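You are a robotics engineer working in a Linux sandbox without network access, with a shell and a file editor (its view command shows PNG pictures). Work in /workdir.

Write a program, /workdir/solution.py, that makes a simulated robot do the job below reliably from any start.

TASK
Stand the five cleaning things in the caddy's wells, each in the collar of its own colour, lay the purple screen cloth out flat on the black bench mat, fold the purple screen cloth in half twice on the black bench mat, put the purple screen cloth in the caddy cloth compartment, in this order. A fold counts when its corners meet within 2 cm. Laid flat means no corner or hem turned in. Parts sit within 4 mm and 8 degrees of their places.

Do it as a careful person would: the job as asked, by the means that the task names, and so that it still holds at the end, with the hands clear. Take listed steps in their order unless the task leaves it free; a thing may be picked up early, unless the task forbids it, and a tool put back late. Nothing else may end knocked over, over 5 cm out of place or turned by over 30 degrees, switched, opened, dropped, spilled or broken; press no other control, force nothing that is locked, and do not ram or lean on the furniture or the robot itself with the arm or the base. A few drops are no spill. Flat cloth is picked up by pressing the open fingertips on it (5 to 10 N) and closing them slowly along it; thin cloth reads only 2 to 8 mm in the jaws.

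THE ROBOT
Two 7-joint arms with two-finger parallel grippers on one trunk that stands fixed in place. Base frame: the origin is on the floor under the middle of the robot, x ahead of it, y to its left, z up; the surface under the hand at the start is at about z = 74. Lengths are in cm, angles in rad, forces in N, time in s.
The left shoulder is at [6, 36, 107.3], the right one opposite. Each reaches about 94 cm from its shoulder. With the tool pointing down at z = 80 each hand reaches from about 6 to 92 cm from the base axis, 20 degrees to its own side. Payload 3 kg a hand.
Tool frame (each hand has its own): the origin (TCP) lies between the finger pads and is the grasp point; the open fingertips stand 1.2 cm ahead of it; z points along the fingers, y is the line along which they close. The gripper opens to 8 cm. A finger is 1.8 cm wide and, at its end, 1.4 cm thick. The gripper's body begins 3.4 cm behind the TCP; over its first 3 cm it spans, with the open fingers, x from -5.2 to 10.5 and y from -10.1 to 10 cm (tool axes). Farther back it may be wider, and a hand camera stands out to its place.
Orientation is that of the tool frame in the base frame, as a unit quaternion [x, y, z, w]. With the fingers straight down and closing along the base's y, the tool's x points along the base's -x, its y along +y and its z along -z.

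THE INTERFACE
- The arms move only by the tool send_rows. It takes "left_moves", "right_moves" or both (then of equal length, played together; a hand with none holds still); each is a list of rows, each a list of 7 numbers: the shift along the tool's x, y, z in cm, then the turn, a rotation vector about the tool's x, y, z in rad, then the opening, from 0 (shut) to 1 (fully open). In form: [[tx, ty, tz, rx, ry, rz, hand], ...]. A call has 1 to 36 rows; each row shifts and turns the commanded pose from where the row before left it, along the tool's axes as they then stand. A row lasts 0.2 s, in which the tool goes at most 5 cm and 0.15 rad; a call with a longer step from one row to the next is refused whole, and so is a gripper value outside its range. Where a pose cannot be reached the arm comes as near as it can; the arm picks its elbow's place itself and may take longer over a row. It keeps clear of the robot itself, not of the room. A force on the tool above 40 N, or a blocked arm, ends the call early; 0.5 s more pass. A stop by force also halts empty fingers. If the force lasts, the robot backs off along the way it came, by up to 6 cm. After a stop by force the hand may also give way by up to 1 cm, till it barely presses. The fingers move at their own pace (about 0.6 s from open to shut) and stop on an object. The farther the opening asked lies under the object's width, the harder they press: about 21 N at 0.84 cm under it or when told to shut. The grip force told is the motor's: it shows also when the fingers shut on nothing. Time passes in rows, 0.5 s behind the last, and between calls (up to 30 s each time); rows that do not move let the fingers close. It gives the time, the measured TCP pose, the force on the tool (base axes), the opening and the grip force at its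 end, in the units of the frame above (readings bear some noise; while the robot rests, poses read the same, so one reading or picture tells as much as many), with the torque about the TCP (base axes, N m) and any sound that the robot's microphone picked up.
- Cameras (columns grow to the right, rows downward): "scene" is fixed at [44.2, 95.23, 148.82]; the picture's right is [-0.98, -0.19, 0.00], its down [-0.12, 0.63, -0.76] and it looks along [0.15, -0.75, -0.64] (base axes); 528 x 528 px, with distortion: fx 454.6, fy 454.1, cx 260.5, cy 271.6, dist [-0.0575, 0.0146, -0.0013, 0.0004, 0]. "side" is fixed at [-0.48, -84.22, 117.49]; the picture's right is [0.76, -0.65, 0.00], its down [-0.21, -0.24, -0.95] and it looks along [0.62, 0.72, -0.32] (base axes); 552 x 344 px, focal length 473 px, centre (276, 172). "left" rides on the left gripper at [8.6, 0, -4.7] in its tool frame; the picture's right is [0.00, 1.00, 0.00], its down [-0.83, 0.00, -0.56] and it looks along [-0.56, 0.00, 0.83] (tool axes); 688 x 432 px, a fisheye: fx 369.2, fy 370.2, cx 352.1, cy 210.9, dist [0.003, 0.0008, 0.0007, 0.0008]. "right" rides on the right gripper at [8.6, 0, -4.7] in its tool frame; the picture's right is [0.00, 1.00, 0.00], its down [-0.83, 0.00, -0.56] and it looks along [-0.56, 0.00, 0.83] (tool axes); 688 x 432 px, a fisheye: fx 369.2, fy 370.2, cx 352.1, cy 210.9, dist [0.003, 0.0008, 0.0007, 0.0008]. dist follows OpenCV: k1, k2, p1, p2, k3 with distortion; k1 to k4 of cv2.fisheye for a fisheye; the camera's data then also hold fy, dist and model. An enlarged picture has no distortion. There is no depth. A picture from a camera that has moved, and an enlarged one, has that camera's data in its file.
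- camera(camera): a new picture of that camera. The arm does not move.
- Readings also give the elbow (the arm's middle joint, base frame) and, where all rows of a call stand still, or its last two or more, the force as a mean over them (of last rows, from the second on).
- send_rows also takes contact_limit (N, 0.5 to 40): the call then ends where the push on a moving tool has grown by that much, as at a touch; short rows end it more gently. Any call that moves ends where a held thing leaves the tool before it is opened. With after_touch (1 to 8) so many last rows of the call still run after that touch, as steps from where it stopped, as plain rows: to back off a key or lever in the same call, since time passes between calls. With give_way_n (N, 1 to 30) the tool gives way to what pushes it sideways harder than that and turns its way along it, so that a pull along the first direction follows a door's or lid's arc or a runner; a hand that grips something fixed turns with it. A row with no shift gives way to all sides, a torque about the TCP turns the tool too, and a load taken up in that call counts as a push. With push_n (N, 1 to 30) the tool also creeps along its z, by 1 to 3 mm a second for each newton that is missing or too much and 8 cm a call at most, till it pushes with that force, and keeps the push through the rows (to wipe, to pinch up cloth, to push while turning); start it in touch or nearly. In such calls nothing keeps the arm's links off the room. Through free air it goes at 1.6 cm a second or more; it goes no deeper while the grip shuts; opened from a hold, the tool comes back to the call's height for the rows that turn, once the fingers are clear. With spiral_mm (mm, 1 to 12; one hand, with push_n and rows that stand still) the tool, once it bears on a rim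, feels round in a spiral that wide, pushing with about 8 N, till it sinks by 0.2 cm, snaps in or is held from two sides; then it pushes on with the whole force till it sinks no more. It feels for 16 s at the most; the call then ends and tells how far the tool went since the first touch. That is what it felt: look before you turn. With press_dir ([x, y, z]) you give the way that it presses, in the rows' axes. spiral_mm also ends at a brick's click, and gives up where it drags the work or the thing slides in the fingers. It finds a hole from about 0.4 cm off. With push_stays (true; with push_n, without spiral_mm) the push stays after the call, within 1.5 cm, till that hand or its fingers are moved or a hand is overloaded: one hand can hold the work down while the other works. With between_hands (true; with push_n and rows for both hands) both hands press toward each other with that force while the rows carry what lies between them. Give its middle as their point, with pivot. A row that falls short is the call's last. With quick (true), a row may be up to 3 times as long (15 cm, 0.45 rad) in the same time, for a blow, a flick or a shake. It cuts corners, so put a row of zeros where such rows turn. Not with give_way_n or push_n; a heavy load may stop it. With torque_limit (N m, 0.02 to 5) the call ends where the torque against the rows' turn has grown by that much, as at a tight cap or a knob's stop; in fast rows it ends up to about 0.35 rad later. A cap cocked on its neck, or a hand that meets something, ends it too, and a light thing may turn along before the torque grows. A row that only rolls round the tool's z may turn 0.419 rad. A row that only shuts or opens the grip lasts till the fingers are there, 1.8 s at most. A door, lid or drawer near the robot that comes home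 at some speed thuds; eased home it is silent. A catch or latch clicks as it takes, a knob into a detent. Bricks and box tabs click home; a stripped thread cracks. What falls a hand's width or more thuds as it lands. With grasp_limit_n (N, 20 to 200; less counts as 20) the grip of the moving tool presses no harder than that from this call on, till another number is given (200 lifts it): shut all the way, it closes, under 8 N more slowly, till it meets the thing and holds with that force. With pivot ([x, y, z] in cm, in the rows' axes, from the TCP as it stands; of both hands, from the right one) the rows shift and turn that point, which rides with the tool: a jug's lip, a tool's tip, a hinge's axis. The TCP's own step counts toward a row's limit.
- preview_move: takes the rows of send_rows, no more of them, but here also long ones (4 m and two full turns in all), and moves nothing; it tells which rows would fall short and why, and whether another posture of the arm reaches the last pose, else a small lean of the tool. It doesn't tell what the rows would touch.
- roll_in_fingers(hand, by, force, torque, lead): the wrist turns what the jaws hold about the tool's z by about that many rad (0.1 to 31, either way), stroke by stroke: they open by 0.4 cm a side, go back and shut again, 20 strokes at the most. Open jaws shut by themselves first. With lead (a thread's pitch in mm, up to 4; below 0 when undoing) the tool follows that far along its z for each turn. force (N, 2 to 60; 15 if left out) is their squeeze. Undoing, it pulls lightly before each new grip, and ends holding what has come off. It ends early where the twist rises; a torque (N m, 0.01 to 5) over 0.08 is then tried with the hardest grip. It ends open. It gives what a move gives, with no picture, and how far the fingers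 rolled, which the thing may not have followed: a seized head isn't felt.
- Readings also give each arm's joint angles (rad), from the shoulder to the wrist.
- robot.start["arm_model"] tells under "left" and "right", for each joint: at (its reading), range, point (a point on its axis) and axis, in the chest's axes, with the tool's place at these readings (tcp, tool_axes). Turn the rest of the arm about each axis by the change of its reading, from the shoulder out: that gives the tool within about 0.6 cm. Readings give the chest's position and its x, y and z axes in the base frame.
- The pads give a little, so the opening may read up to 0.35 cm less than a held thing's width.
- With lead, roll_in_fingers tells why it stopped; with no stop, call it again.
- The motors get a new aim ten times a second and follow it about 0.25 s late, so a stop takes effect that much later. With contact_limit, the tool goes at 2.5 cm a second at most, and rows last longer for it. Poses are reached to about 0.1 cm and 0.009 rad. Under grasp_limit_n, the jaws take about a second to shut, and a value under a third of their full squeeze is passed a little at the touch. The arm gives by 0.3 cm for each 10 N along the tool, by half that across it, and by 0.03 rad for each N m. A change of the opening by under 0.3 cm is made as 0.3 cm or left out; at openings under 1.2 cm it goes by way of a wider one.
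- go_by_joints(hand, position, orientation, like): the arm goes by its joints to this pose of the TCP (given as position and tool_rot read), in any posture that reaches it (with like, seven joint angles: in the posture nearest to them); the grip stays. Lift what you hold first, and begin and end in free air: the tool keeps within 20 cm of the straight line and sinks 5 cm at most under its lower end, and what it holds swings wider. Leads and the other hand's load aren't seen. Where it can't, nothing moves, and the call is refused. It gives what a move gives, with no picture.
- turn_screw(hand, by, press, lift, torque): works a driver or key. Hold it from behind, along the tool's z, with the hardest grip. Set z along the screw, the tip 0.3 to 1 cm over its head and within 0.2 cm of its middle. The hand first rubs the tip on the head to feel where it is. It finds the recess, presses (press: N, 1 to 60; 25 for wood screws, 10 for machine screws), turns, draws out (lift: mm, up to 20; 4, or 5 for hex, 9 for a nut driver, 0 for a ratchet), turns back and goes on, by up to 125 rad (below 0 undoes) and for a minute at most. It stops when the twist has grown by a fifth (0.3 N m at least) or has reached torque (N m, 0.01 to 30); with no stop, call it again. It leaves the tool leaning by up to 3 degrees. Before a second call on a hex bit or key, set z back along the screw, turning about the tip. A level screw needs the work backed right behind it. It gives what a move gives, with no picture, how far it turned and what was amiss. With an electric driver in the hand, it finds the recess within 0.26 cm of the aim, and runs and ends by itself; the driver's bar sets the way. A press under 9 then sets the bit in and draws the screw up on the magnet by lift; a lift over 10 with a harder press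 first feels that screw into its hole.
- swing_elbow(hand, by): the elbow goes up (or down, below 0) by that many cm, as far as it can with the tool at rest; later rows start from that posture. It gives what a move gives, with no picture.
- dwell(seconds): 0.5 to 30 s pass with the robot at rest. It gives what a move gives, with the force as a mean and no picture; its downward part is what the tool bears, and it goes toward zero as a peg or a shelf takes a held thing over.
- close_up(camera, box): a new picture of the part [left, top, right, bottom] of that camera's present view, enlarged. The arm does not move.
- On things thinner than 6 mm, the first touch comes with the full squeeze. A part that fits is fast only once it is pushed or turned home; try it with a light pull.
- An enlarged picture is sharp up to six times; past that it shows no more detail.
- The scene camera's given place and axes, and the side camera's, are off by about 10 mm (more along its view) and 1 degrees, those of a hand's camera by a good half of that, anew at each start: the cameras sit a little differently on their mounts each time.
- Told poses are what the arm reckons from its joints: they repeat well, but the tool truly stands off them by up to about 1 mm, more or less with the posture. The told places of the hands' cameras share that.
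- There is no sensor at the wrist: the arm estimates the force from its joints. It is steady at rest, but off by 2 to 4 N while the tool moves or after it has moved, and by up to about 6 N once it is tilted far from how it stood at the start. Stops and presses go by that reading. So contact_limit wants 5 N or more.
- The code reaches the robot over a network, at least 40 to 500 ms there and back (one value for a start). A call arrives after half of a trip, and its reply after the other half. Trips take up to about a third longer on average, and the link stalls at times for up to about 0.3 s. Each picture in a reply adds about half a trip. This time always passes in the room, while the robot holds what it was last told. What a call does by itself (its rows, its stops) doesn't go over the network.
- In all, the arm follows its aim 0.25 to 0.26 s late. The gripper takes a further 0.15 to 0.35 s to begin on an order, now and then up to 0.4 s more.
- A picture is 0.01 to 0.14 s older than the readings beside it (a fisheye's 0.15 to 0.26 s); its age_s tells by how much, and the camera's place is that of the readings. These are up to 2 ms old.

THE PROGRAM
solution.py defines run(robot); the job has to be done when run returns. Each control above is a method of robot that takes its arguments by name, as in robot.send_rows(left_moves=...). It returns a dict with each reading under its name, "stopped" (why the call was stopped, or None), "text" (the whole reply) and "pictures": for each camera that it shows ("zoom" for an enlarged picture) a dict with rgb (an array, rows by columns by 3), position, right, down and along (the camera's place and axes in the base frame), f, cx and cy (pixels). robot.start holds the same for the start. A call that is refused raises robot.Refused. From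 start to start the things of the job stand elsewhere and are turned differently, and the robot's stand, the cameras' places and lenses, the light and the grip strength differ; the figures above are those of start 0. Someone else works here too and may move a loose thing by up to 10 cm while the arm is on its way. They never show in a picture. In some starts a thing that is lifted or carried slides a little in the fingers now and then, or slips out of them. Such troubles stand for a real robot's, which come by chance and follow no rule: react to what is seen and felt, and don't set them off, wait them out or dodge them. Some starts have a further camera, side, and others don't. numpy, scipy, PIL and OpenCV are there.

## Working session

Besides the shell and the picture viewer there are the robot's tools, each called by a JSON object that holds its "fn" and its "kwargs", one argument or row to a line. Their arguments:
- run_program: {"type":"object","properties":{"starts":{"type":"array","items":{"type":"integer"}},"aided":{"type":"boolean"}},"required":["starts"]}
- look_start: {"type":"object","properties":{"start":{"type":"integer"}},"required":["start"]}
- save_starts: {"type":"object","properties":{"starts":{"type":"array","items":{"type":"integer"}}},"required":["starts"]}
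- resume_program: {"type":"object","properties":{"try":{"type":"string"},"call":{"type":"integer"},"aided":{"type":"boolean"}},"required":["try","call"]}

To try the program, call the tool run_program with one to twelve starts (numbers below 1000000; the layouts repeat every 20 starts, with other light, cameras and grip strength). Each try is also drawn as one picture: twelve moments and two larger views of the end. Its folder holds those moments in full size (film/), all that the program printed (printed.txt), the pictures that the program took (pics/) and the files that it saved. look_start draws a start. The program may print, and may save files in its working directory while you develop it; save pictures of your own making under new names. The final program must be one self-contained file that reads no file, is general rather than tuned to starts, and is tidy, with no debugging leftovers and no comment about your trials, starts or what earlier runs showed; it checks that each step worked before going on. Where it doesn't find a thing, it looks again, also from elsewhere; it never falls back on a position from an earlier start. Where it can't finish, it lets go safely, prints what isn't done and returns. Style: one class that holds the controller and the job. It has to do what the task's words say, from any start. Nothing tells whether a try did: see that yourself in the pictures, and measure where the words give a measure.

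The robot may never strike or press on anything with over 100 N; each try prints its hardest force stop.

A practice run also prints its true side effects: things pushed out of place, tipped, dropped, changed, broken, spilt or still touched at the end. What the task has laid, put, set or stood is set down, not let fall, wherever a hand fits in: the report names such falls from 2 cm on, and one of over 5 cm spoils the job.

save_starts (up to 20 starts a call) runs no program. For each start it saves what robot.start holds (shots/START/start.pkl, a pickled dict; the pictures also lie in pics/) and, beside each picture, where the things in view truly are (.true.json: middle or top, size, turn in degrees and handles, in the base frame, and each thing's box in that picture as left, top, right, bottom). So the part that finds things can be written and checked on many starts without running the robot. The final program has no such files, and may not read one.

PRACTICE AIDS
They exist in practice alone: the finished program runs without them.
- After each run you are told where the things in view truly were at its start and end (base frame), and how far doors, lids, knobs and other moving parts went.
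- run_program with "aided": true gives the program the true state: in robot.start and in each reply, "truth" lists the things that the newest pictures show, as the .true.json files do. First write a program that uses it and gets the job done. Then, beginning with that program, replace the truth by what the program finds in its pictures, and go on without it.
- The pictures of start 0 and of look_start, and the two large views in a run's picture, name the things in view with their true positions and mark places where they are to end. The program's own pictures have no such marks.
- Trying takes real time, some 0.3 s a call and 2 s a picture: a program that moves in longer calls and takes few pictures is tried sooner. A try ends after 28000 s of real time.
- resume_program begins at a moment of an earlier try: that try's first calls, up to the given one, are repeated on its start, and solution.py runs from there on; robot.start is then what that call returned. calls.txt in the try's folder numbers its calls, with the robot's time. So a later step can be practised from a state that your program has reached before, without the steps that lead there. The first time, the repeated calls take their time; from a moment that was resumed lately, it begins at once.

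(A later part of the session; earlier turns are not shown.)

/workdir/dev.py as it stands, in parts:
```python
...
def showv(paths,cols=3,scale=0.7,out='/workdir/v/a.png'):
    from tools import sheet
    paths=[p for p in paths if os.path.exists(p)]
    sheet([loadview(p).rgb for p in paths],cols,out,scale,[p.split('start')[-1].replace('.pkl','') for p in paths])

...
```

```bash
cd /workdir && cat src/70_cloth.py
```

```text
    # ------------------------------------------------------------------ handling the cloth

    def spot(self, depth, across=0.0, height=BENCH):
        """A point at a depth from the bench's front edge, across from the lane that both hands reach well."""
        return self.at_height(self.on_mat(depth - FRONT, np.clip(-self.mat[1], -8.0, 6.0) + across), height)

    def pose_at(self, hand, position, yaw):
        """A position with the stance at this yaw that leans least and still reaches it."""
        away = self.heading(self.azimuth(hand, position) - yaw)
        stances = [(yaw, lean * away[0], lean * away[1]) for lean in (0, 4, -4, 8, -8, 12, -12, 16, 20)]
        return np.array(position, float), next((s for s in stances if self.reaches(hand, position, s, 0.7)), stances[0])

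    def can_pinch(self, hand, point):
        return self.reaches(hand, self.at_height(point, BENCH + TIP), (self.azimuth(hand, point), 0), 0.5)

    def overlook(self, hand, point, height=40.0):
        """The cloth's outline, seen from nearly straight above a point, or None."""
        for pitch in (-25, -15, -5, 5, 15):
            sight = self.heading(pitch + 27)
            eye = self.at_height(point, BENCH) + height * np.array([-sight[1], 0, sight[0]])
            position = eye - self.tool(0, pitch) @ [8.6, 0, -4.7]
            if self.reaches(hand, position, (0, pitch), 1.0):
                break
        self.travel(hand, position, (0, pitch), 0.2)
        return self.cloth_shape([self.look(hand)])

    def find_cloth(self, height=46.0):
        """The cloth's outline, looked for first where it was left and then all over the bench."""
        for place in (self.cloth_place, self.spot(21), self.on_mat(-3, -41), self.on_mat(-3, 35)):
            shape = None
            for _ in range(0 if place is None else 3):
                hand = "left" if place[1] > self.spot(21, 6)[1] else "right"
                self.use(hand)
                shape = self.overlook(hand, place, height)
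                if not shape or shape.sure.mean() > 0.99:
                    break
                place, height = shape.middle, 46.0
            if shape:
                self.cloth_place = shape.middle
                return shape
        raise Unfinished("the cloth was not found")

    def has_cloth(self, *hands):
        return all(0.07 < self.width(hand) < 1.5 and self.opening[hand] == 0 for hand in hands)

    def apart(self):
        return float(np.linalg.norm(self.position("left") - self.position("right")))

    def hover(self, poses, gap):
        """Bring one or both hands over their poses; two of them turn before they come near each other."""
        if len(poses) == 2:
            self.move(**{h: [(self.at_height(p, 92.0) + [0, SIDE[h] * max(17 - abs(p[1] - self.spot(0)[1]), 0), 0], s, gap / 8)]
                         for h, (p, s) in poses.items()})
        self.move(**{h: [(self.at_height(p, 89.0), s, gap / 8)] for h, (p, s) in poses.items()})

    def touch(self, poses, gap, force):
        """Set the fingertips of one or both hands, gap apart, down on the cloth."""
        self.move(step=2.0, **{h: [(self.at_height(p, BENCH + 4.8), s, gap / 8)] for h, (p, s) in poses.items()})
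        self.check(all(self.arrived(h, self.at_height(p, BENCH + 4.8), s, 0.6) for h, (p, s) in poses.items()),
                   "a hand did not reach the cloth")
        self.move(step=0.8, options={"contact_limit": 8}, **{h: [(self.at_height(p, BENCH + TIP + 0.65),)] for h, (p, _) in poses.items()})
        self.send({h: [[0.0] * 6 + [gap / 8]] * 2 for h in poses}, push_n=force)

    def gather(self, hands, gap, end, force, toward=(0.0, 0.0)):
        """Close the pressed fingertips slowly from gap to end; the finger on the side `toward` stays in place."""
        for _ in range(3):
            gaps = np.r_[gap, np.arange(gap - 0.4, max(end, 1.3), -0.4), [g for g in (0.9, 0.45) if end < g < gap], end, end]
            ways = {h: self.at_height(toward, 0.0) @ self.orientation(h) / 2 for h in hands}
            rows = {h: [[*(ways[h] * shut).tolist(), 0.0, 0.0, 0.0, g / 8] for g, shut in zip(gaps, -np.diff(np.r_[gap, gaps]))]
                    for h in hands}
            if not self.send(rows, push_n=force):
                return
            gap = max(end, *(self.width(h) for h in hands))

    def pinch(self, poses, gap, force=7, toward=(0.0, 0.0)):
        """Pinch up the cloth with one or both hands; returns whether they hold it."""
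        self.touch(poses, gap, force)
        self.gather(poses, gap, 0.0, force, toward)
        self.move(step=0.6, rest=1, **{h: [(self.position(h) + 1.2 * UP, None, 0.0)] for h in poses})
        if self.has_cloth(*poses):
            return True
        self.release(*poses)
        return False

    def lift_off(self, *hands):
        self.move(step=2.0, **{h: [(self.at_height(self.position(h), max(89.0, self.position(h)[2])),)] for h in hands})

    def release(self, *hands, gap=4.0):
        """Open the fingers where they are and lift them off."""
        self.move(rest=3, **{h: [(None, None, gap / 8)] for h in hands})
        self.lift_off(*hands)

    def take(self, hand, corner, hem, along=1.3, across=3.2, gap=4.0):
        """Pinch the cloth at a corner, a little along one of its hems, closing along the other."""
        for attempt in range(3):
            yaw = self.azimuth(hand, corner.tip) - SIDE[hand] * 45
            yaw += self.wrap(self.bearing(corner.edges[hem]) - yaw)
            if not -185 < SIDE[hand] * (yaw - self.azimuth(hand, corner.tip)) < 95:
                yaw -= 180 * np.sign(yaw)
            self.travel(hand, *self.pose_at(hand, self.at_height(corner.tip, 89.0), yaw), 0.2)
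            shape = self.cloth_shape([self.look(hand)])
            close = [c for c in (shape.corners if shape else []) if np.linalg.norm(c.tip - corner.tip) < 2.5]
            self.check(close, "the cloth's corner was not where it had been seen")
            corner = min(close, key=lambda c: c.flaw)
            yaw += self.wrap(self.bearing(corner.edges[hem]) - yaw, 180)
            point = corner.tip + (along + 0.3 * attempt) * corner.edges[hem] + (across + 0.5 * attempt) * corner.edges[1 - hem]
            if self.pinch({hand: self.pose_at(hand, self.at_height(point, BENCH + 2), yaw)}, gap + 0.8 * attempt):
                return
        raise Unfinished("the cloth's corner could not be pinched")

    def tow(self, step=2.5, **paths):
        """Lead the held cloth along a path for each hand."""
        self.check(not self.move(step=step, rest=1, **paths) and self.has_cloth(*paths), "the cloth was lost on the way")

    def lead(self, hand, points, yaw, step=2.5):
        """Lead the cloth with one hand through points given as (depth, across, height)."""
        self.tow(step, **{hand: [self.pose_at(hand, self.spot(*point), yaw) for point in points]})

    def lead_both(self, points, apart, yaws=(-90, 90), step=2.5):
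        """The same with both hands side by side; the points are for the middle between them."""
        self.tow(step, **{hand: [self.pose_at(hand, self.spot(depth, across + SIDE[hand] * apart / 2, height), yaw)
                                 for depth, across, height in points] for hand, yaw in zip(HANDS, yaws)})

    def stretch(self, most):
        """Draw the hands apart until the cloth between them is taut; returns how far apart to keep them."""
        self.go("left", self.position("left") + [0, max(most - self.apart(), 0.1), 0], step=0.25, options={"contact_limit": 5})
        return self.apart() - 0.6

    def let_down(self):
        """Lower whatever cloth the hands still hold onto the mat, let go, and take the hands away."""
        hands = [hand for hand in HANDS if self.has_cloth(hand)]
        if hands:
            middle = np.mean([self.position(hand) for hand in hands], axis=0)
            if middle[2] > 80 or middle[0] < self.spot(3)[0]:
                goal = self.spot(18, 0, 78.5)
                shifts = [self.at_height(goal, max(middle[2], 86.0)) - middle, goal - middle]
                self.move(step=2.5, **{hand: [(self.position(hand) + shift,) for shift in shifts] for hand in hands})
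                self.cloth_place = goal[:2]
            self.release(*hands)
        self.part()

    def part(self):
        """Lift both hands and take them to their own sides."""
        self.lift_off(*HANDS)
        if self.apart() < 34:
            self.move(**{h: [(self.position(h) + [0, SIDE[h] * 14, 3],)] for h in HANDS})

    # ------------------------------------------------------------------ laying the cloth out

    def toss(self, shape):
        """Take the cloth up by its middle and trail it out on the mat, so that a corner lies free at its right end."""
        hand = "right" if self.can_pinch("right", shape.middle) else "left"
        self.use(hand)
        pose = self.pose_at(hand, self.at_height(shape.middle, BENCH + 3.5), 0)
        self.travel(hand, self.at_height(pose[0], 90.0), pose[1], 0.75)
        self.go(hand, pose[0], step=1.0, options={"contact_limit": 6})
        self.move(rest=3, **{hand: [(None, None, 0.0)]})
        self.check(self.has_cloth(hand) or self.pinch({hand: pose}, 5.0), "the cloth could not be taken up")
        self.cloth_place = self.spot(19, -6)[:2]
        start = -34 if hand == "right" else -10
        self.tow(3.0, **{hand: [self.pose_at(hand, self.at_height(pose[0], 112.0), 0)]})
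        self.lead(hand, [(19, start, 112.0), (19, start, 104.0), (19, 5, 80.0), (19, 11, 78.0)], 0, 3.0)
        self.release(hand)

    def free_corner(self, hand, point, way):
        shape = self.overlook(hand, point)
        self.check(shape, "the cloth was not where it had been laid")
        return self.trailing(shape, self.heading(way))

    def hold_across(self, shape):
        """Get two opposite corners into the hands. Trailed by one corner, the cloth shows the other at its end."""
        corner = min((c for c in shape.corners if c.flaw < 1.6 and self.can_pinch("right", c.tip)),
                     key=lambda c: c.flaw, default=None)
        if corner is None or shape.area < 280:
            self.toss(shape)
            self.use("right")
            corner = self.free_corner("right", self.spot(21, -10), -90)
        self.cloth_place = self.spot(17, -16)[:2]
        for _ in range(3):
            self.use("right")
            self.take("right", corner, 0)
            across = self.position("right")[1] - self.spot(0)[1]
            self.lead("right", [(19, across / 2, 100.0), (17, 5, 120.0), (17, 5, 117.0), (17, -3, 114.0), (17, -10, 108.0),
                                (17, -33, 82.0), (17, -39, 77.5)], 45, 3.0)
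            corner = self.free_corner("left", self.spot(17, -6), 90)
            if np.linalg.norm(corner.tip - self.position("right")[:2]) > 36.3:
                return self.take("left", corner, 1, 1.5, 6.0)
            self.release("right")
        raise Unfinished("the cloth was not held by a corner")

    def hold_along(self):
        """Trail the cloth by its diagonal, which shows a third corner, and move the left hand to that one."""
        yaws = (self.stance("left")[0] + self.wrap(-45 - self.stance("left")[0], 180), 45)
        near = max(4.0, 40.0 - self.spot(0)[0])
        self.cloth_place = self.spot(near + 18)[:2]
        self.lead_both([(17, -8, 96.0), (near + 4, -2, 103.0)], min(self.apart(), 36.0) - 4, yaws, 3.0)
        apart = self.stretch(40.0)
        self.check(apart > 33.0, "the cloth was not held by opposite corners")
        self.lead_both([(near + depth, -2, height) for depth, height in ((0, 102.0), (0, 98.5), (6, 95.5), (11, 91.5), (23, 80.0), (28, 78.0))],
                       apart, yaws)
        self.release("left")
        corner = self.free_corner("left", self.spot(near + 14), 195)
        hem = self.position("right")[:2] - corner.tip
        self.check(25 < np.linalg.norm(hem) < 32, "no neighbouring corner lay free")
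        self.take("left", corner, int(np.argmax(corner.edges @ hem)))

    def take_hem(self, ends):
        """Take two neighbouring corners, one in each hand."""
        self.use("right")
        for hand, corner, other in (("right", ends[1], ends[0]), ("left", ends[0], ends[1])):
            self.take(hand, corner, int(np.argmax(corner.edges @ (other.tip - corner.tip))))

    def lay(self):
        """Lay the cloth down toward the robot, so that the hem that was held unfolds over the bench's edge."""
        self.cloth_place = self.spot(19)[:2]
        self.lead_both([(22, 0, 98.0), (20, 0, 109.0)], min(self.apart(), 26) - 2, step=3.0)
        apart = self.stretch(28.5)
        self.check(apart > 24.5, "the cloth was not held by the ends of a hem")
        self.lead_both([(34, 0, 109.0), (34, 0, 105.5), (27, 0, 102.0), (21, 0, 97.5), (5, 0, 81.0), (-3, 0, 77.5)], apart, step=2.0)
        self.release(*HANDS)

    def draw_back(self):
        """Press on the far hem and slide the cloth back over the edge onto the mat, which smooths it."""
        self.use("right")
        shape = self.overlook("right", self.spot(15), 42.0)
        self.check(shape and shape.area > 450, "the cloth did not lie open")
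        points = ndimage.gaussian_filter1d(shape.points, 2, axis=0, mode="wrap")
        poses = {}
        for hand in HANDS:
            corner = points[np.argmax(points @ [1.0, SIDE[hand]])]
            poses[hand] = self.pose_at(hand, self.at_height(corner - [1.8, SIDE[hand] * 2.8], BENCH + 2), -SIDE[hand] * 60)
        self.check(poses["left"][0][1] - poses["right"][0][1] > 17, "the cloth did not lie open")
        self.hover(poses, 0.0)
        self.touch(poses, 0.0, 5)
        goals = {h: self.pose_at(h, [self.spot(35.0)[0], *self.position(h)[1:]], -SIDE[h] * 60) for h in HANDS}
        self.move(step=0.7, rest=1, options={"push_n": 5}, **{h: [goal] for h, goal in goals.items()})
        self.part()
        self.cloth_place = self.spot(21)[:2]

    def smooth(self, box):
        """Brush the corners that are curled in outward with a shut fingertip."""
        for tip in box.tips[box.gaps > 0.75]:
            hand, out = "left" if tip[1] > box.middle[1] else "right", self.unit(tip - box.middle)
            yaw = self.wrap(self.bearing(out) + SIDE[hand] * 20, 180) - SIDE[hand] * 20
            end, stance = self.pose_at(hand, self.at_height(tip, BENCH + TIP + 0.4), yaw)
            start = end - 7.0 * self.at_height(out, 0.0)
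            self.use(hand)
            self.travel(hand, start + 3 * UP, stance, 0.0)
            self.move(step=0.4, rest=2, options={"contact_limit": 8}, **{hand: [(start,), (end,)]})
            self.lift_off(hand)
```

```bash
cd /workdir && cat src/80_fold.py harness.py exp1.py exp2.py dev.py; cat lg.sh
```

```text
    # ------------------------------------------------------------------ folding and stowing the cloth

    def pair(self, middle, line, apart, lean=0.0, splay=(0.0, 0.0)):
        """Poses of two hands that hold a fold whose line runs from the right hand to the left one. Both lean
        their fingers by lean to the left of that line, and by splay toward each other."""
        return {h: (middle + SIDE[h] * apart / 2 * self.at_height(self.heading(line), 0.0),
                    (line - 90 - SIDE[h] * 90, pitch, -SIDE[h] * lean)) for h, pitch in zip(HANDS, splay)}

    def tow_pair(self, pairs):
        self.tow(1.5, **{h: [pair[h] for pair in pairs] for h in HANDS})

    def withdraw(self):
        """Let go of a fold and draw the fingers out along it before they are lifted, so that they take nothing along."""
        line = self.unit(self.position("left") - self.position("right"))
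        self.move(rest=3, **{h: [(None, None, 3.0 / 8)] for h in HANDS})
        self.move(step=1.0, **{h: [(self.position(h) + SIDE[h] * 3.5 * line + UP,)] for h in HANDS})
        self.lift_off(*HANDS)

    def fold_once(self, box):
        """Lift the flat cloth by the line across its middle and draw it, doubled, over the bench's edge onto the mat."""
        line = self.bearing(box.leftward)
        poses = {h: (self.side(box, SIDE[h] * box.leftward) - SIDE[h] * 2.0 * box.leftward, (line - 90 - SIDE[h] * 90, 0, 0))
                 for h in HANDS}
        self.hover(poses, 4.5)
        self.check(self.pinch(poses, 4.5), "the cloth's sides could not be pinched")
        apart, middle = self.apart(), (self.position("left") + self.position("right")) / 2
        way = ((-3, 93.0, 10), (-3, 83.0, 12), (5, 77.5, 12), (9, 76.3, 22), (22, 76.0, 22))
        self.tow_pair([self.pair(self.at_height(middle, 93.0), line, apart)]
                      + [self.pair(self.spot(depth, 0, height), self.mat[2] + 90, apart, lean) for depth, height, lean in way])
        self.withdraw()
        self.cloth_place = self.spot(15)[:2]

    def bare_lower_hem(self, box):
        """Ruck up the upper layer behind the open hem: a pinch holds only the layer that it stands on."""
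        poses = {"right": (self.side(box, -box.inward) + 4.1 * box.inward, (self.bearing(box.leftward), 0, 0))}
        self.use("right")
        self.hover(poses, 4.5)
        self.touch(poses, 4.5, 5)
        self.gather(poses, 4.5, 4.5 - self.RUCK, 5, box.inward)
        self.lift_off("right")

    def landing(self, apart):
        """A grazing way for the hanging packet onto the mat, slanting toward the caddy, that both arms reach."""
        way = ((-27, 92.5, 0), (-27, 90.0, 0), (-23, 87.5, 0), (-16, 85.0, 0), (-6, 77.5, 0), (-3, 76.6, self.LEAN), (0, 76.6, self.LEAN))
        course = self.mat[2] + SLANT
        for depth in (25.0, 23.0, 21.5):
            for across in (7.0, 5.0, 3.0, 1.0, -1.0):
                pairs = [self.pair(self.spot(depth, across, height) + back * self.at_height(self.heading(course), 0.0),
                                   course + 90, apart, lean, (12, 12)) for back, height, lean in way]
                if all(self.reaches(h, *pair[h], 1.5) for pair in pairs for h in HANDS):
                    return pairs
        raise Unfinished("the arms do not reach a place for the second fold")

    LEAN = 15
    RUCK = 2.8

    def fold_again(self, box):
        """Lift the folded strip by the line across its middle and lay it down with its roll toward the caddy."""
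        self.bare_lower_hem(box)
        line = self.bearing(box.inward)
        poses = {"left": (self.side(box, box.inward) - 1.3 * box.inward, (line - 180, 10, 0)),
                 "right": (self.side(box, -box.inward) + 0.9 * box.inward, (line, 18, 0))}
        self.hover(poses, 4.5)
        self.check(self.pinch(poses, 4.5), "the folded cloth could not be pinched")
        apart, middle = self.apart(), (self.position("left") + self.position("right")) / 2
        turning = [self.pair(self.at_height(middle, 92.5), turned, apart, 0, (10, 15)) for turned in np.linspace(line + 10, 130, 13)]
        self.tow_pair(turning + self.landing(apart))
        self.cloth_place = (self.position("left") + self.position("right"))[:2] / 2 - 6 * self.heading(SLANT)
        self.withdraw()
        self.part()

    def in_compartment(self, across, height):
        return self.at_height(self.placed(self.caddy, COMPARTMENT, across), height)

    def stow(self):
        """Grip the packet by its roll and trail it over the caddy's wall into the compartment."""
        self.use("left")
        self.locate_caddy()
        shape = self.overlook("left", self.cloth_place, 30.0)
        self.check(shape and self.layers(box := self.rectangle(shape)) == 4, "the packet no longer lay as it was left")
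        roll = max(box.inward, box.leftward, key=lambda way: way @ self.heading(self.mat[2] + SLANT))
        poses = {"left": (self.side(box, roll) + 0.1 * roll, (self.bearing(roll) - 90, 0, 0))}
        self.hover(poses, 5.0)
        self.check(self.pinch(poses, 5.0, 5, -roll), "the packet could not be gripped")
        start, stance = self.position("left"), (self.caddy[2], 0, 0)
        approach = self.in_compartment(-11, 81.7)
        self.tow(1.2, left=[(self.at_height(start[:2] + roll, 79.0),),
                            (self.at_height([approach[0], (start[1] + approach[1]) / 2], 81.0), stance), (approach,),
                            (self.in_compartment(-8, 82.0),), (self.in_compartment(2, 79.0),),
                            (self.in_compartment(6.4, 76.8), (self.caddy[2], 0, -15))])
        self.release("left", gap=2.4)
        self.cloth_place = self.in_compartment(0, BENCH)[:2]

    def is_stowed(self, box):
        local = self.placed([0, 0, -self.caddy[2]], *(box.shape.points - self.in_compartment(0, BENCH)[:2]).T)
        return self.layers(box) == 4 and np.abs(local).max() < 10.2

    def on_the_mat(self, box):
        local = self.placed([0, 0, -self.mat[2]], *(box.shape.points - self.mat[:2]).T)
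        return np.all(np.abs(local) < MAT / 2 + 0.3)

    def spread(self, shape, again):
        """Lay the cloth out; where it already lies nearly open, again allows to take it by a hem that shows."""
        ends = self.hem_ends(shape) if again and shape.area > 650 else None
        if ends:
            self.take_hem(ends)
        else:
            self.hold_across(shape)
            self.hold_along()
        self.lay()
        self.draw_back()

    def do_cloth(self):
        """Look at the cloth and do the step that follows from how it lies, until it is stowed."""
        reached, laid, smoothed = 0, 0, 0
        for _ in range(30):
            try:
                box = self.rectangle(self.find_cloth(46.0 if reached == 0 else 34.0))
                layers = self.layers(box) if self.on_the_mat(box) else 0
                if reached == 4 and self.is_stowed(box):
                    return
                if self.layers(box, 3.0) == 1 and box.gaps.max() > (0.75, 1.1, np.inf)[smoothed]:
                    smoothed += 1
                    self.smooth(box)
                elif layers == 1:
                    reached = 1
                    self.fold_once(box)
                elif layers == 2 and reached >= 1:
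                    reached = 2
                    self.fold_again(box)
                elif layers == 4 and reached >= 2:
                    reached = 4
                    self.stow()
                else:
                    reached, laid, smoothed = 0, laid + 1, 0
                    self.spread(box.shape, laid % 3 != 0)
            except Unfinished as trouble:
                print(f"once more: {trouble}")
                self.let_down()
        raise Unfinished("the cloth could not be folded and stowed")

# ---- dev harness
import pickle, time, sys
class Dev(Job):
    def __init__(s, robot):
        s.logf = open('log.txt', 'w'); s.k = 0; s.calls = 0
        robot.start.setdefault('arm_model', pickle.load(open('/workdir/shots/0/start.pkl', 'rb'))['arm_model'])
        super().__init__(robot)
    def restore(s, path):
        d = pickle.load(open('/workdir/runs/' + path + '.pkl', 'rb'))
        s.mount, s.mat, s.balance, s.caddy = d['mount'], d['mat'], d['balance'], d['caddy']
        for h in HANDS:
            if s.width(h) < 0.6: s.opening[h] = 0.0
    def log(s, *a):
        a = [np.round(x, 2).tolist() if isinstance(x, np.ndarray) and x.dtype != object else round(float(x), 2) if isinstance(x, (float, np.floating)) else x for x in a]
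        print(f"[{s.calls} t{s.state['time']:.0f}]", *a, file=s.logf, flush=True)
    def call(s, name, **kw):
        s.calls += 1
        r = super().call(name, **kw)
        if r.get('stopped') and 'as much as was asked' not in r['stopped']: s.log('STOP', r['stopped'][:130])
        odd = [l[:160] for l in r['text'].split('\n') if 'short' in l]
        if odd and name != 'preview_move': s.log('NOTE', odd)
        return r
    def look(s, camera, name=None):
        return s.keep(super().look(camera), camera, name)
    def zoom(s, camera, box, name):
        return s.keep(s.view(camera, s.call('close_up', camera=camera, box=box)['pictures']['zoom']), camera, name)
    def snap(s, name, centre=None, half=26, camera='scene'):
        if not hasattr(s, 'fixed'): s.fixed = {}
        if camera not in s.fixed: s.fixed[camera] = Job.look(s, camera)
        v = s.fixed[camera]; c = s.spot(21, 0, 78.0) if centre is None else np.array(centre, float)
        u = s.project(v, c); r = half * v.focal[0] / np.linalg.norm(c - v.origin)
        H, W = v.rgb.shape[:2]
        s.zoom(camera, [int(max(0, u[0] - r)), int(max(0, u[1] - r * .63)), int(min(W, u[0] + r)), int(min(H, u[1] + r * .63))], name)
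    def keep(s, v, camera, name):
        d = dict(vars(v)); d['state'] = {k: x for k, x in s.state.items() if k not in ('pictures', 'text', 'arm_model')}
        d['mount'] = {h: m.copy() for h, m in s.mount.items()}; d['mat'] = s.mat; d['balance'] = s.balance; d['caddy'] = s.caddy
        rgb = d.pop('rgb'); d['png'] = cv2.imencode('.png', rgb)[1]
        d['call'] = s.calls
        pickle.dump(d, open((name or f'v{s.calls:03d}_{camera}') + '.pkl', 'wb'))
        return v
    def truth(s, key):
        for t in s.state.get('truth', []):
            if key in t['name']: return t
    def cl(s, tag=''):
        t = s.truth('purple')
        if t: s.log('   cloth', tag, t['own_corners'], t.get('lies_open'), t.get('top_z')); return np.array(t['own_corners'])
    def st(s, tag=''):
        s.log(tag, *[x for h in HANDS for x in (h[0], s.position(h), s.width(h), s.force(h))])
    def pose_truth(s, name):
        t = s.truth(name)
        return t and (t['centre'], t['tilt'])
    def pick(s, hand, name, stance):
        f = s.seen[name].foot
        r = super().pick(hand, name, stance)
        s.log('PICK', hand, name[:3], stance, f[:2], '->', r and 'ok', 'w', s.width(hand), '' if r else s.pose_truth(name))
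        return r
    def check_grip(s, hand, held, view):
        f0 = held.foot.copy(); r = super().check_grip(hand, held, view)
        ax = s.orientation(hand); foot = s.position(hand) + ax @ held.foot; axis = ax @ held.axis
        t = s.truth(held.name); c = foot + axis * THINGS[held.name].shape[-1][0] / 2
        if not r or np.linalg.norm(held.foot - f0) > 0.4 or (t and np.linalg.norm(c - t['centre']) > 0.25):
            s.log('  grip', r, 'moved', held.foot - f0, 'axis', axis, 'centre', c, 'w', s.width(hand), s.pose_truth(held.name))
        return r
    def fit_caddy(s, view, *a):
        c = s.caddy; r = super().fit_caddy(view, *a)
        if not r or (not a and np.linalg.norm(s.well(THINGS['green polish jar']) - s.well(THINGS['green polish jar'], c)) > 0.2): s.log('  caddy', r, s.caddy)
        return r
    def lower(s, hand, held, level, step):
        r = super().lower(hand, held, level, step)
        if r > level + 0.75: s.log('  lower', level, 'reached', r, s.force(hand))
        return r
    def carry(s, hand, held, route, stance):
        r = super().carry(hand, held, route, stance)
        if not r: s.log('  CARRY LOST', held.name, s.position(hand), s.width(hand))
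        return r
    def insert(s, held):
        r = super().insert(held); s.log('INSERT', held.name[:3], r); return r
    def search(s, name, near):
        if name not in s.seen: s.log('SEARCH', name[:3])
        return super().search(name, near)
    def shape_log(s, tag, sh):
        s.log(tag, 'area', round(sh.area), [(np.round(c.tip, 1).tolist(), round(c.angle), round(float(c.flaw), 1)) for c in sh.corners if c.flaw < 3.5]); s.cl()
def tb():
    import traceback
    return ' | '.join(l.strip() for l in traceback.format_exc().split('\n')[-8:] if '~' not in l and '^' not in l)[-420:]
def traced(name, after=None):
    def f(s, *a, **k):
        r = getattr(Job, name)(s, *a, **k)
        if after: after(s, r, *a)
        return r
    setattr(Dev, name, f)

def corner_error(s, tip):
    t = s.truth('purple')
    return t and round(float(np.linalg.norm(np.array(t['own_corners'])[:, :2] - tip, axis=1).min()), 1)
def brief(s):
    t = s.truth('purple')
    if not t: return ''
    c = np.array(t['own_corners']); d = np.linalg.norm(c[:, None] - c, axis=2)
    return f"open {t.get('lies_open')} top {t.get('top_z')} d {np.round(np.sort(d[np.triu_indices(4, 1)]), 1).tolist()} z {c[:, 2].max()}"
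traced('pinch', lambda s, r, poses, *a: r or s.log('pinch FAILED', list(poses), [s.width(h) for h in poses]))
traced('trailing', lambda s, r, sh, d: s.log('  trailing', np.round(r.tip, 1).tolist(), round(r.angle), round(float(r.flaw), 1), 'dist', round(float(np.linalg.norm(r.tip - s.position('right')[:2])), 1), 'err', corner_error(s, r.tip)))
traced('stretch', lambda s, r, *a: s.log('  stretch', r))
def _box(s, r, sh):
    s.log('BOX', s.layers(r), 'at', np.round(r.middle, 1), 'size', np.round(r.size, 1), 'fill', r.filled, 'gaps', np.round(r.gaps.ravel(), 1), '|', brief(s))
    if r.size.max() < 19 and s.truth('purple'): s.log('   rel', np.round((np.array(s.truth('purple')['own_corners'])[:, :2] - r.tips[1]) @ np.array([r.inward, r.leftward]).T, 1))
traced('rectangle', _box)
for _n in ('toss', 'hold_across', 'hold_along', 'smooth', 'take_hem', 'lay', 'draw_back', 'fold_once', 'fold_again', 'stow', 'stock_caddy'):
    traced(_n, lambda s, r, *a, _n=_n: s.log(_n.upper(), 'done'))
def _check(s, condition, trouble):
    if not condition: s.log('TROUBLE', trouble)
    Job.check(condition, trouble)
Dev.check = _check
def print(*a, **k):
    import builtins
    if 'file' in k: builtins.print(*a, **k)
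def runno():
    import os
    return int(os.path.basename(os.getcwd())[:3])
def startno():
    import os
    return int(os.getcwd().split('start')[-1].split('_')[0])
def run(robot):
    j = Dev(robot)
    try:
        j.survey(); j.stock_caddy(); j.cloth_place = j.heap[:, :2].mean(0) if len(j.heap) else None
        j.do_cloth(); j.log('DONE')
        for h in HANDS: j.park(h)
    except Exception as e:
        j.log(tb())
    j.log('END')
def run(robot):
    j = Dev(robot); j.restore('015_start2/a6'); n = runno() - 45
    j.LEAN = (15, -10)[n]
    try:
        j.cloth_place = j.spot(15)[:2]
        j.fold_again(j.rectangle(j.find_cloth(34)))
        box = j.rectangle(j.find_cloth(34)); j.snap('f', j.at_height(box.middle, 75), 14)
        j.stow(); box = j.rectangle(j.find_cloth(34))
    except Exception: j.log(tb())
import sys, glob, pickle, json, time, numpy as np
def source(): return ''.join(open(f).read() for f in sorted(glob.glob('/workdir/src/*.py')))
def load():
    src=source(); open('/workdir/_job.py','w').write(src)
    import importlib, _job
    importlib.reload(_job); return _job
class Fake:
    def __init__(s,i): s.start=pickle.load(open(f'/workdir/shots/{i}/start.pkl','rb'))
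def truth0(i):
    d={}
    for f in glob.glob(f'/workdir/shots/{i}/pics/*.true.json'):
        for o in json.load(open(f))['things']: d[o['name']]=o
    return d
def build(exp):
    open('/workdir/solution.py','w').write(source().split('\ndef run(robot)')[0]+open('/workdir/harness.py').read()+'\n'+open(exp).read())
from types import SimpleNamespace
import cv2, os
from PIL import Image
def loadview(path):
    d=pickle.load(open(path,'rb'))
    if d.get('png') is not None: d['rgb']=cv2.imdecode(d['png'],cv2.IMREAD_COLOR)
    d.setdefault('gap',8.0)
    return SimpleNamespace(**d)
def runs(n=None):
    al=sorted(glob.glob('/workdir/runs/*'))
    n=n or int(os.path.basename(al[-1])[:3])
    return sorted([d for d in al if int(os.path.basename(d)[:3])==n],key=lambda d:int(d.split('start')[-1].split('_')[0]))
def showv(paths,cols=3,scale=0.7,out='/workdir/v/a.png'):
    from tools import sheet
    paths=[p for p in paths if os.path.exists(p)]
    sheet([loadview(p).rgb for p in paths],cols,out,scale,[p.split('start')[-1].replace('.pkl','') for p in paths])

def setup(J,d,first='c0'):
    """Job with calibration and white balance from a run's saved views"""
    i=int(d.split('start')[-1].split('_')[0]); j=J.Job(Fake(i%20)); fs=sorted(glob.glob(d+'/*.pkl'),key=os.path.getmtime)
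    w=loadview(fs[-1]); j.mount=w.mount; j.mat=w.mat
    if hasattr(w,'balance'): j.balance=w.balance; j.caddy=w.caddy; return j
    for h in J.HANDS:
        view=[v for v in map(loadview,fs[:2]) if v.camera==h][0]
        grid = j.at_height(j.on_mat(*np.meshgrid(np.linspace(-20, 20, 30), np.linspace(-26, 26, 30))), 74)
        pixels = j.project(view, grid); c,r = pixels[j.clear_of_fingers(view, pixels)].astype(int).T
        n = np.median(view.rgb[r,c], axis=0); j.balance[h]=n.mean()/n
    return j
def overlay(j,v,thing,foot,axis,half=50,k=4):
    u=j.project(v,j.outline(v,thing,foot,axis)); c=u.mean(0); half=max(half,0.65*np.ptp(u,axis=0).max()); k=360/(2*half)
    M=np.array([[k,0,(half-c[0])*k],[0,k,(half-c[1])*k]])
    im=cv2.warpAffine(v.rgb,M,(360,360),flags=cv2.INTER_CUBIC)
    p,n,f=j.trace(v,j.tint(v,thing),thing,foot,axis,0.3)
    for a,b,ok in zip(u,p,f):
        cv2.circle(im,tuple(((M@np.r_[a,1])*16).astype(int)),20,(255,255,255),-1,cv2.LINE_AA,4)
        if ok: cv2.circle(im,tuple(((M@np.r_[b,1])*16).astype(int)),20,(255,0,255),-1,cv2.LINE_AA,4)
    return im
if __name__=='__main__': build(sys.argv[1])
#!/bin/bash
# condensed logs of a run
for d in runs/$1_*; do echo "== $d"; grep -vE "${2:-PICK.*ok|INSERT.*True|^$}" $d/log.txt | cut -c1-200 | tail -n ${3:-25}; done
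```

```bash
cd /workdir && cut -c1-170 runs/040_start7/log.txt | head -60; for n in 044 045 046; do echo == $n; cut -c1-220 runs/${n}_*/log.txt; done; nproc; free -g | head -2
```

```text
[17 t20] SEARCH gre
[20 t25] SEARCH yel
[30 t46] PICK left gre (-60, 20) [46.0, 50.24] -> ok w 3.7 
[33 t52]   grip True moved [-0.07, 0.05, 0.17] axis [-0.01, -0.0, 1.0] centre [75.27, 43.28, 80.77] w 3.7 ([75.0, 43.4, 80.9], 0)
[38 t58]   grip True moved [-0.02, -0.02, 0.04] axis [-0.01, 0.01, 1.0] centre [75.14, 43.18, 80.83] w 3.7 ([74.8, 43.3, 81.0], 1)
[43 t70] INSERT gre True
[53 t91] PICK right yel (0, 8) [73.95, -47.35] -> ok w 2.19 
[67 t123] PICK left yel (0, 8) [49.63, 14.99] -> ok w 2.19 
[77 t144] INSERT yel True
[84 t157] PICK left red (0, 8) [47.24, 44.93] -> ok w 1.97 
[92 t174] INSERT red True
[101 t190] PICK right ora (0, 8) [85.12, -34.87] -> ok w 0.73 
[117 t223] PICK left ora (0, 8) [49.57, 15.03] -> ok w 0.73 
[127 t244] INSERT ora True
[136 t259] PICK right blu (0, 8) [49.21, -35.59] -> ok w 1.81 
[150 t288] PICK left blu (0, 8) [49.53, 14.81] -> ok w 1.81 
[158 t308] INSERT blu True
[158 t308] STOCK_CADDY done
[161 t313] BOX 0 at [60.6, -44.7] size [11.6, 21.1] fill 0.75 gaps [2.3, 3.0, 3.7, 4.0] | open 0.19 top 80.9 d [4.9, 6.2, 7.2, 10.2, 11.0, 17.1] z 76.9
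[169 t343] TOSS done
[171 t346]   trailing [56.1, -11.6] 88 2.4 dist 10.3 err 0.3
[182 t374]   trailing [53.4, 1.8] 87 1.0 dist 35.1 err 0.3
[192 t408]   stretch 37.26
[197 t419]   trailing [66.9, -7.3] 102 1.4 dist 21.7 err 0.6
[204 t439] OPEN_OUT done
[206 t447]   stretch 22.05
[209 t459] LAY done
[213 t468] TROUBLE the cloth did not lie open
[218 t473] BOX 0 at [52.9, 0.8] size [25.6, 23.5] fill 0.86 gaps [0.3, 0.9, 0.5, 5.6] | open 0.54 top 77.0 d [17.9, 20.4, 23.4, 26.7, 28.2, 33.4] z 76.7
[224 t486] STOP stopped in row 9 (right hand): the held thing left the tool; the commanded pose is now the measured one
[231 t507] TOSS done
[233 t510]   trailing [65.1, -20.5] 98 1.6 dist 8.7 err 0.8
[244 t542]   trailing [64.2, 6.6] 93 1.0 dist 40.1 err 0.3
[253 t570]   stretch 37.33
[258 t580]   trailing [72.1, -2.6] 89 1.1 dist 28.5 err 0.9
[265 t596] OPEN_OUT done
[267 t605]   stretch 27.5
[270 t616] LAY done
[282 t644] DRAW_BACK done
[285 t650] BOX 1 at [61.8, 2.1] size [32.5, 32.1] fill 0.96 gaps [1.0, 1.0, 0.2, 1.0] | open 1.0 top 74.8 d [30.6, 30.8, 31.2, 31.6, 43.6, 44.3] z 74.7
[296 t687] FOLD_ONCE done
[299 t695] BOX 2 at [55.9, -0.1] size [16.2, 32.3] fill 0.97 gaps [0.5, 0.9, 0.4, 0.6] | open 0.51 top 75.0 d [0.2, 0.6, 30.8, 30.9, 31.4, 31.5] z 74.3
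[314 t741] NOTE ['right hand out of reach, approached as far as the arm can: row 3 (row 3: the arm would meet the other arm; short by 0.7 cm and 0.052 rad)']
[318 t748] FOLD_AGAIN done
[321 t757] BOX 4 at [63.5, 8.4] size [16.8, 16.5] fill 0.94 gaps [0.5, 0.8, 1.2, 0.9] | open 0.26 top 76.6 d [0.4, 0.5, 0.9, 1.2, 1.4, 1.8] z 74.2
[323 t760]   caddy False [65.22, 43.4, 0.0]
[325 t762]   caddy False [65.22, 43.4, 0.0]
[329 t769] BOX 4 at [63.5, 8.4] size [16.7, 16.5] fill 0.94 gaps [0.5, 0.8, 1.2, 0.9] | open 0.26 top 76.6 d [0.4, 0.5, 0.9, 1.2, 1.4, 1.8] z 74.2
[338 t793] STOW done
[340 t795] BOX 4 at [62.8, 43.0] size [16.7, 16.6] fill 0.95 gaps [0.4, 0.9, 0.7, 0.7] | open 0.26 top 76.0 d [0.2, 0.3, 0.4, 0.5, 0.5, 0.5] z 74.8
[340 t795] DONE
[342 t803] END
== 044
[2 t216] BOX 2 at [56.4, 0.3] size [16.2, 32.2] fill 0.96 gaps [0.5, 0.5, 0.2, 0.3] | open 0.52 top 74.7 d [0.2, 0.4, 31.2, 31.4, 31.4, 31.6] z 74.2
[19 t256] NOTE ['left hand out of reach, approached as far as the arm can: row 27 (row 27: the arm would meet the other arm; short by 1.0 cm and 0.0 rad)']
[21 t263] end l [55.58, 2.22, 82.17] 0.22 [1.8, -0.5, 1.3] r [66.56, -5.23, 82.03] 0.18 [-3.0, 1.0, -1.0]
[24 t263]    cloth  [[48.5, -7.1, 74.1], [49.3, -6.6, 74.3], [50.1, -6.2, 74.1], [49.7, -7.4, 74.1]] 0.21 82.8
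[25 t265] open l [55.54, 2.32, 82.19] 3.02 [0.7, 2.0, 1.1] r [66.68, -5.2, 82.04] 2.98 [-1.2, 0.1, -1.3]
[26 t265]    cloth  [[48.5, -7.1, 74.2], [49.3, -6.7, 74.3], [50.1, -6.3, 74.1], [49.7, -7.4, 74.2]] 0.27 75.7
[28 t266]    cloth  [[48.5, -7.1, 74.2], [49.3, -6.7, 74.3], [50.1, -6.3, 74.1], [49.7, -7.4, 74.2]] 0.27 75.7
[30 t268]    cloth  [[48.5, -7.1, 74.2], [49.3, -6.7, 74.3], [50.1, -6.3, 74.1], [49.7, -7.4, 74.2]] 0.27 75.7
[32 t270] FOLD_AGAIN done
[35 t277] BOX 4 at [59.7, -4.8] size [16.9, 16.9] fill 0.95 gaps [0.5, 0.3, 0.3, 0.6] | open 0.27 top 75.7 d [0.8, 0.9, 0.9, 1.2, 1.2, 1.8] z 74.3
[35 t277]    rel [[-0.0, 0.3], [0.4, 1.0], [0.9, 1.8], [1.2, 0.6]]
[41 t287] BOX 4 at [59.9, -4.8] size [16.8, 17.0] fill 0.95 gaps [0.6, 0.4, 0.4, 0.6] | open 0.27 top 75.7 d [0.8, 0.9, 0.9, 1.2, 1.2, 1.8] z 74.3
[41 t287]    rel [[-0.2, 0.3], [0.3, 1.0], [0.8, 1.8], [1.0, 0.7]]
[51 t312] STOW done
[53 t314] BOX 4 at [62.7, 43.0] size [16.4, 16.8] fill 0.96 gaps [0.3, 0.3, 0.1, 0.3] | open 0.26 top 75.9 d [0.3, 0.4, 0.5, 0.6, 0.7, 0.8] z 74.9
[53 t314]    rel [[0.1, 0.3], [0.6, 0.9], [0.5, 0.8], [0.7, 0.5]]
== 045
[2 t216] BOX 2 at [56.4, 0.3] size [16.2, 32.3] fill 0.96 gaps [0.5, 0.5, 0.2, 0.3] | open 0.52 top 74.7 d [0.2, 0.4, 31.2, 31.4, 31.4, 31.6] z 74.2
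[26 t275] FOLD_AGAIN done
[29 t283] BOX 0 at [58.1, -3.8] size [17.4, 16.7] fill 0.92 gaps [1.1, 1.0, 0.3, 0.5] | open 0.27 top 76.3 d [0.4, 1.0, 1.1, 1.3, 1.8, 2.2] z 74.2
[29 t283]    rel [[15.6, 0.6], [15.2, 1.7], [16.6, 0.6], [16.9, 0.3]]
[36 t292] BOX 0 at [58.2, -3.8] size [17.5, 16.7] fill 0.92 gaps [1.2, 1.1, 0.3, 0.6] | open 0.27 top 76.3 d [0.4, 1.0, 1.1, 1.3, 1.8, 2.2] z 74.2
[36 t292]    rel [[15.6, 0.6], [15.2, 1.6], [16.6, 0.6], [16.8, 0.2]]
[36 t292] TROUBLE the packet no longer lay as it was left
[36 t292] File "solution.py", line 1476, in _check | Job.check(condition, trouble) | File "solution.py", line 87, in check | raise Unfinished(trouble) | RuntimeError: the packet no longer lay as it was left | 
== 046
[2 t216] BOX 2 at [56.4, 0.3] size [16.2, 32.2] fill 0.96 gaps [0.5, 0.5, 0.2, 0.3] | open 0.52 top 74.7 d [0.2, 0.4, 31.2, 31.4, 31.4, 31.6] z 74.2
[25 t275] FOLD_AGAIN done
[29 t284] BOX 0 at [62.4, 2.8] size [16.7, 16.8] fill 0.92 gaps [1.2, 0.7, 0.2, 0.6] | open 0.26 top 76.7 d [0.5, 0.5, 0.7, 1.6, 2.0, 2.1] z 74.1
[29 t284]    rel [[15.7, 0.8], [15.3, 2.3], [16.4, 0.7], [16.0, 0.4]]
[36 t294] BOX 0 at [62.5, 2.8] size [16.7, 16.9] fill 0.92 gaps [1.2, 0.7, 0.1, 0.7] | open 0.26 top 76.7 d [0.5, 0.5, 0.7, 1.6, 2.0, 2.1] z 74.1
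[36 t294]    rel [[15.7, 0.7], [15.3, 2.3], [16.4, 0.7], [16.1, 0.3]]
[36 t294] TROUBLE the packet no longer lay as it was left
[36 t294] File "solution.py", line 1476, in _check | Job.check(condition, trouble) | File "solution.py", line 87, in check | raise Unfinished(trouble) | RuntimeError: the packet no longer lay as it was left | 
2
               total        used        free      shared  buff/cache   available
Mem:               3           0           3           0           0           3
```

```bash
cd /workdir && ls runs/040_start7/*.pkl | tr '\n' ' ' | sed 's#runs/040_start7/##g' | cut -c1-1500; python3 -c "
import dev
dev.showv(['runs/040_start7/v323_left.pkl','runs/040_start7/v340_left.pkl','runs/040_start7/v327_left.pkl','runs/040_start7/v325_left.pkl'],2,1.0)"
```

```text
v002_left.pkl v003_right.pkl v005_left.pkl v006_right.pkl v008_left.pkl v009_right.pkl v011_left.pkl v012_right.pkl v014_left.pkl v015_right.pkl v017_left.pkl v020_left.pkl v023_right.pkl v026_left.pkl v029_left.pkl v033_left.pkl v038_left.pkl v047_right.pkl v050_right.pkl v056_right.pkl v063_left.pkl v066_left.pkl v070_left.pkl v079_left.pkl v082_left.pkl v087_left.pkl v095_right.pkl v098_right.pkl v104_right.pkl v111_left.pkl v114_left.pkl v120_left.pkl v131_right.pkl v134_right.pkl v139_right.pkl v145_left.pkl v148_left.pkl v153_left.pkl v161_right.pkl v171_right.pkl v173_right.pkl v182_left.pkl v184_left.pkl v197_left.pkl v199_left.pkl v213_right.pkl v216_right.pkl v218_right.pkl v220_right.pkl v233_right.pkl v235_right.pkl v244_left.pkl v246_left.pkl v258_left.pkl v260_left.pkl v274_right.pkl v285_right.pkl v299_right.pkl v321_left.pkl v323_left.pkl v325_left.pkl v327_left.pkl v329_left.pkl v340_left.pkl 
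```

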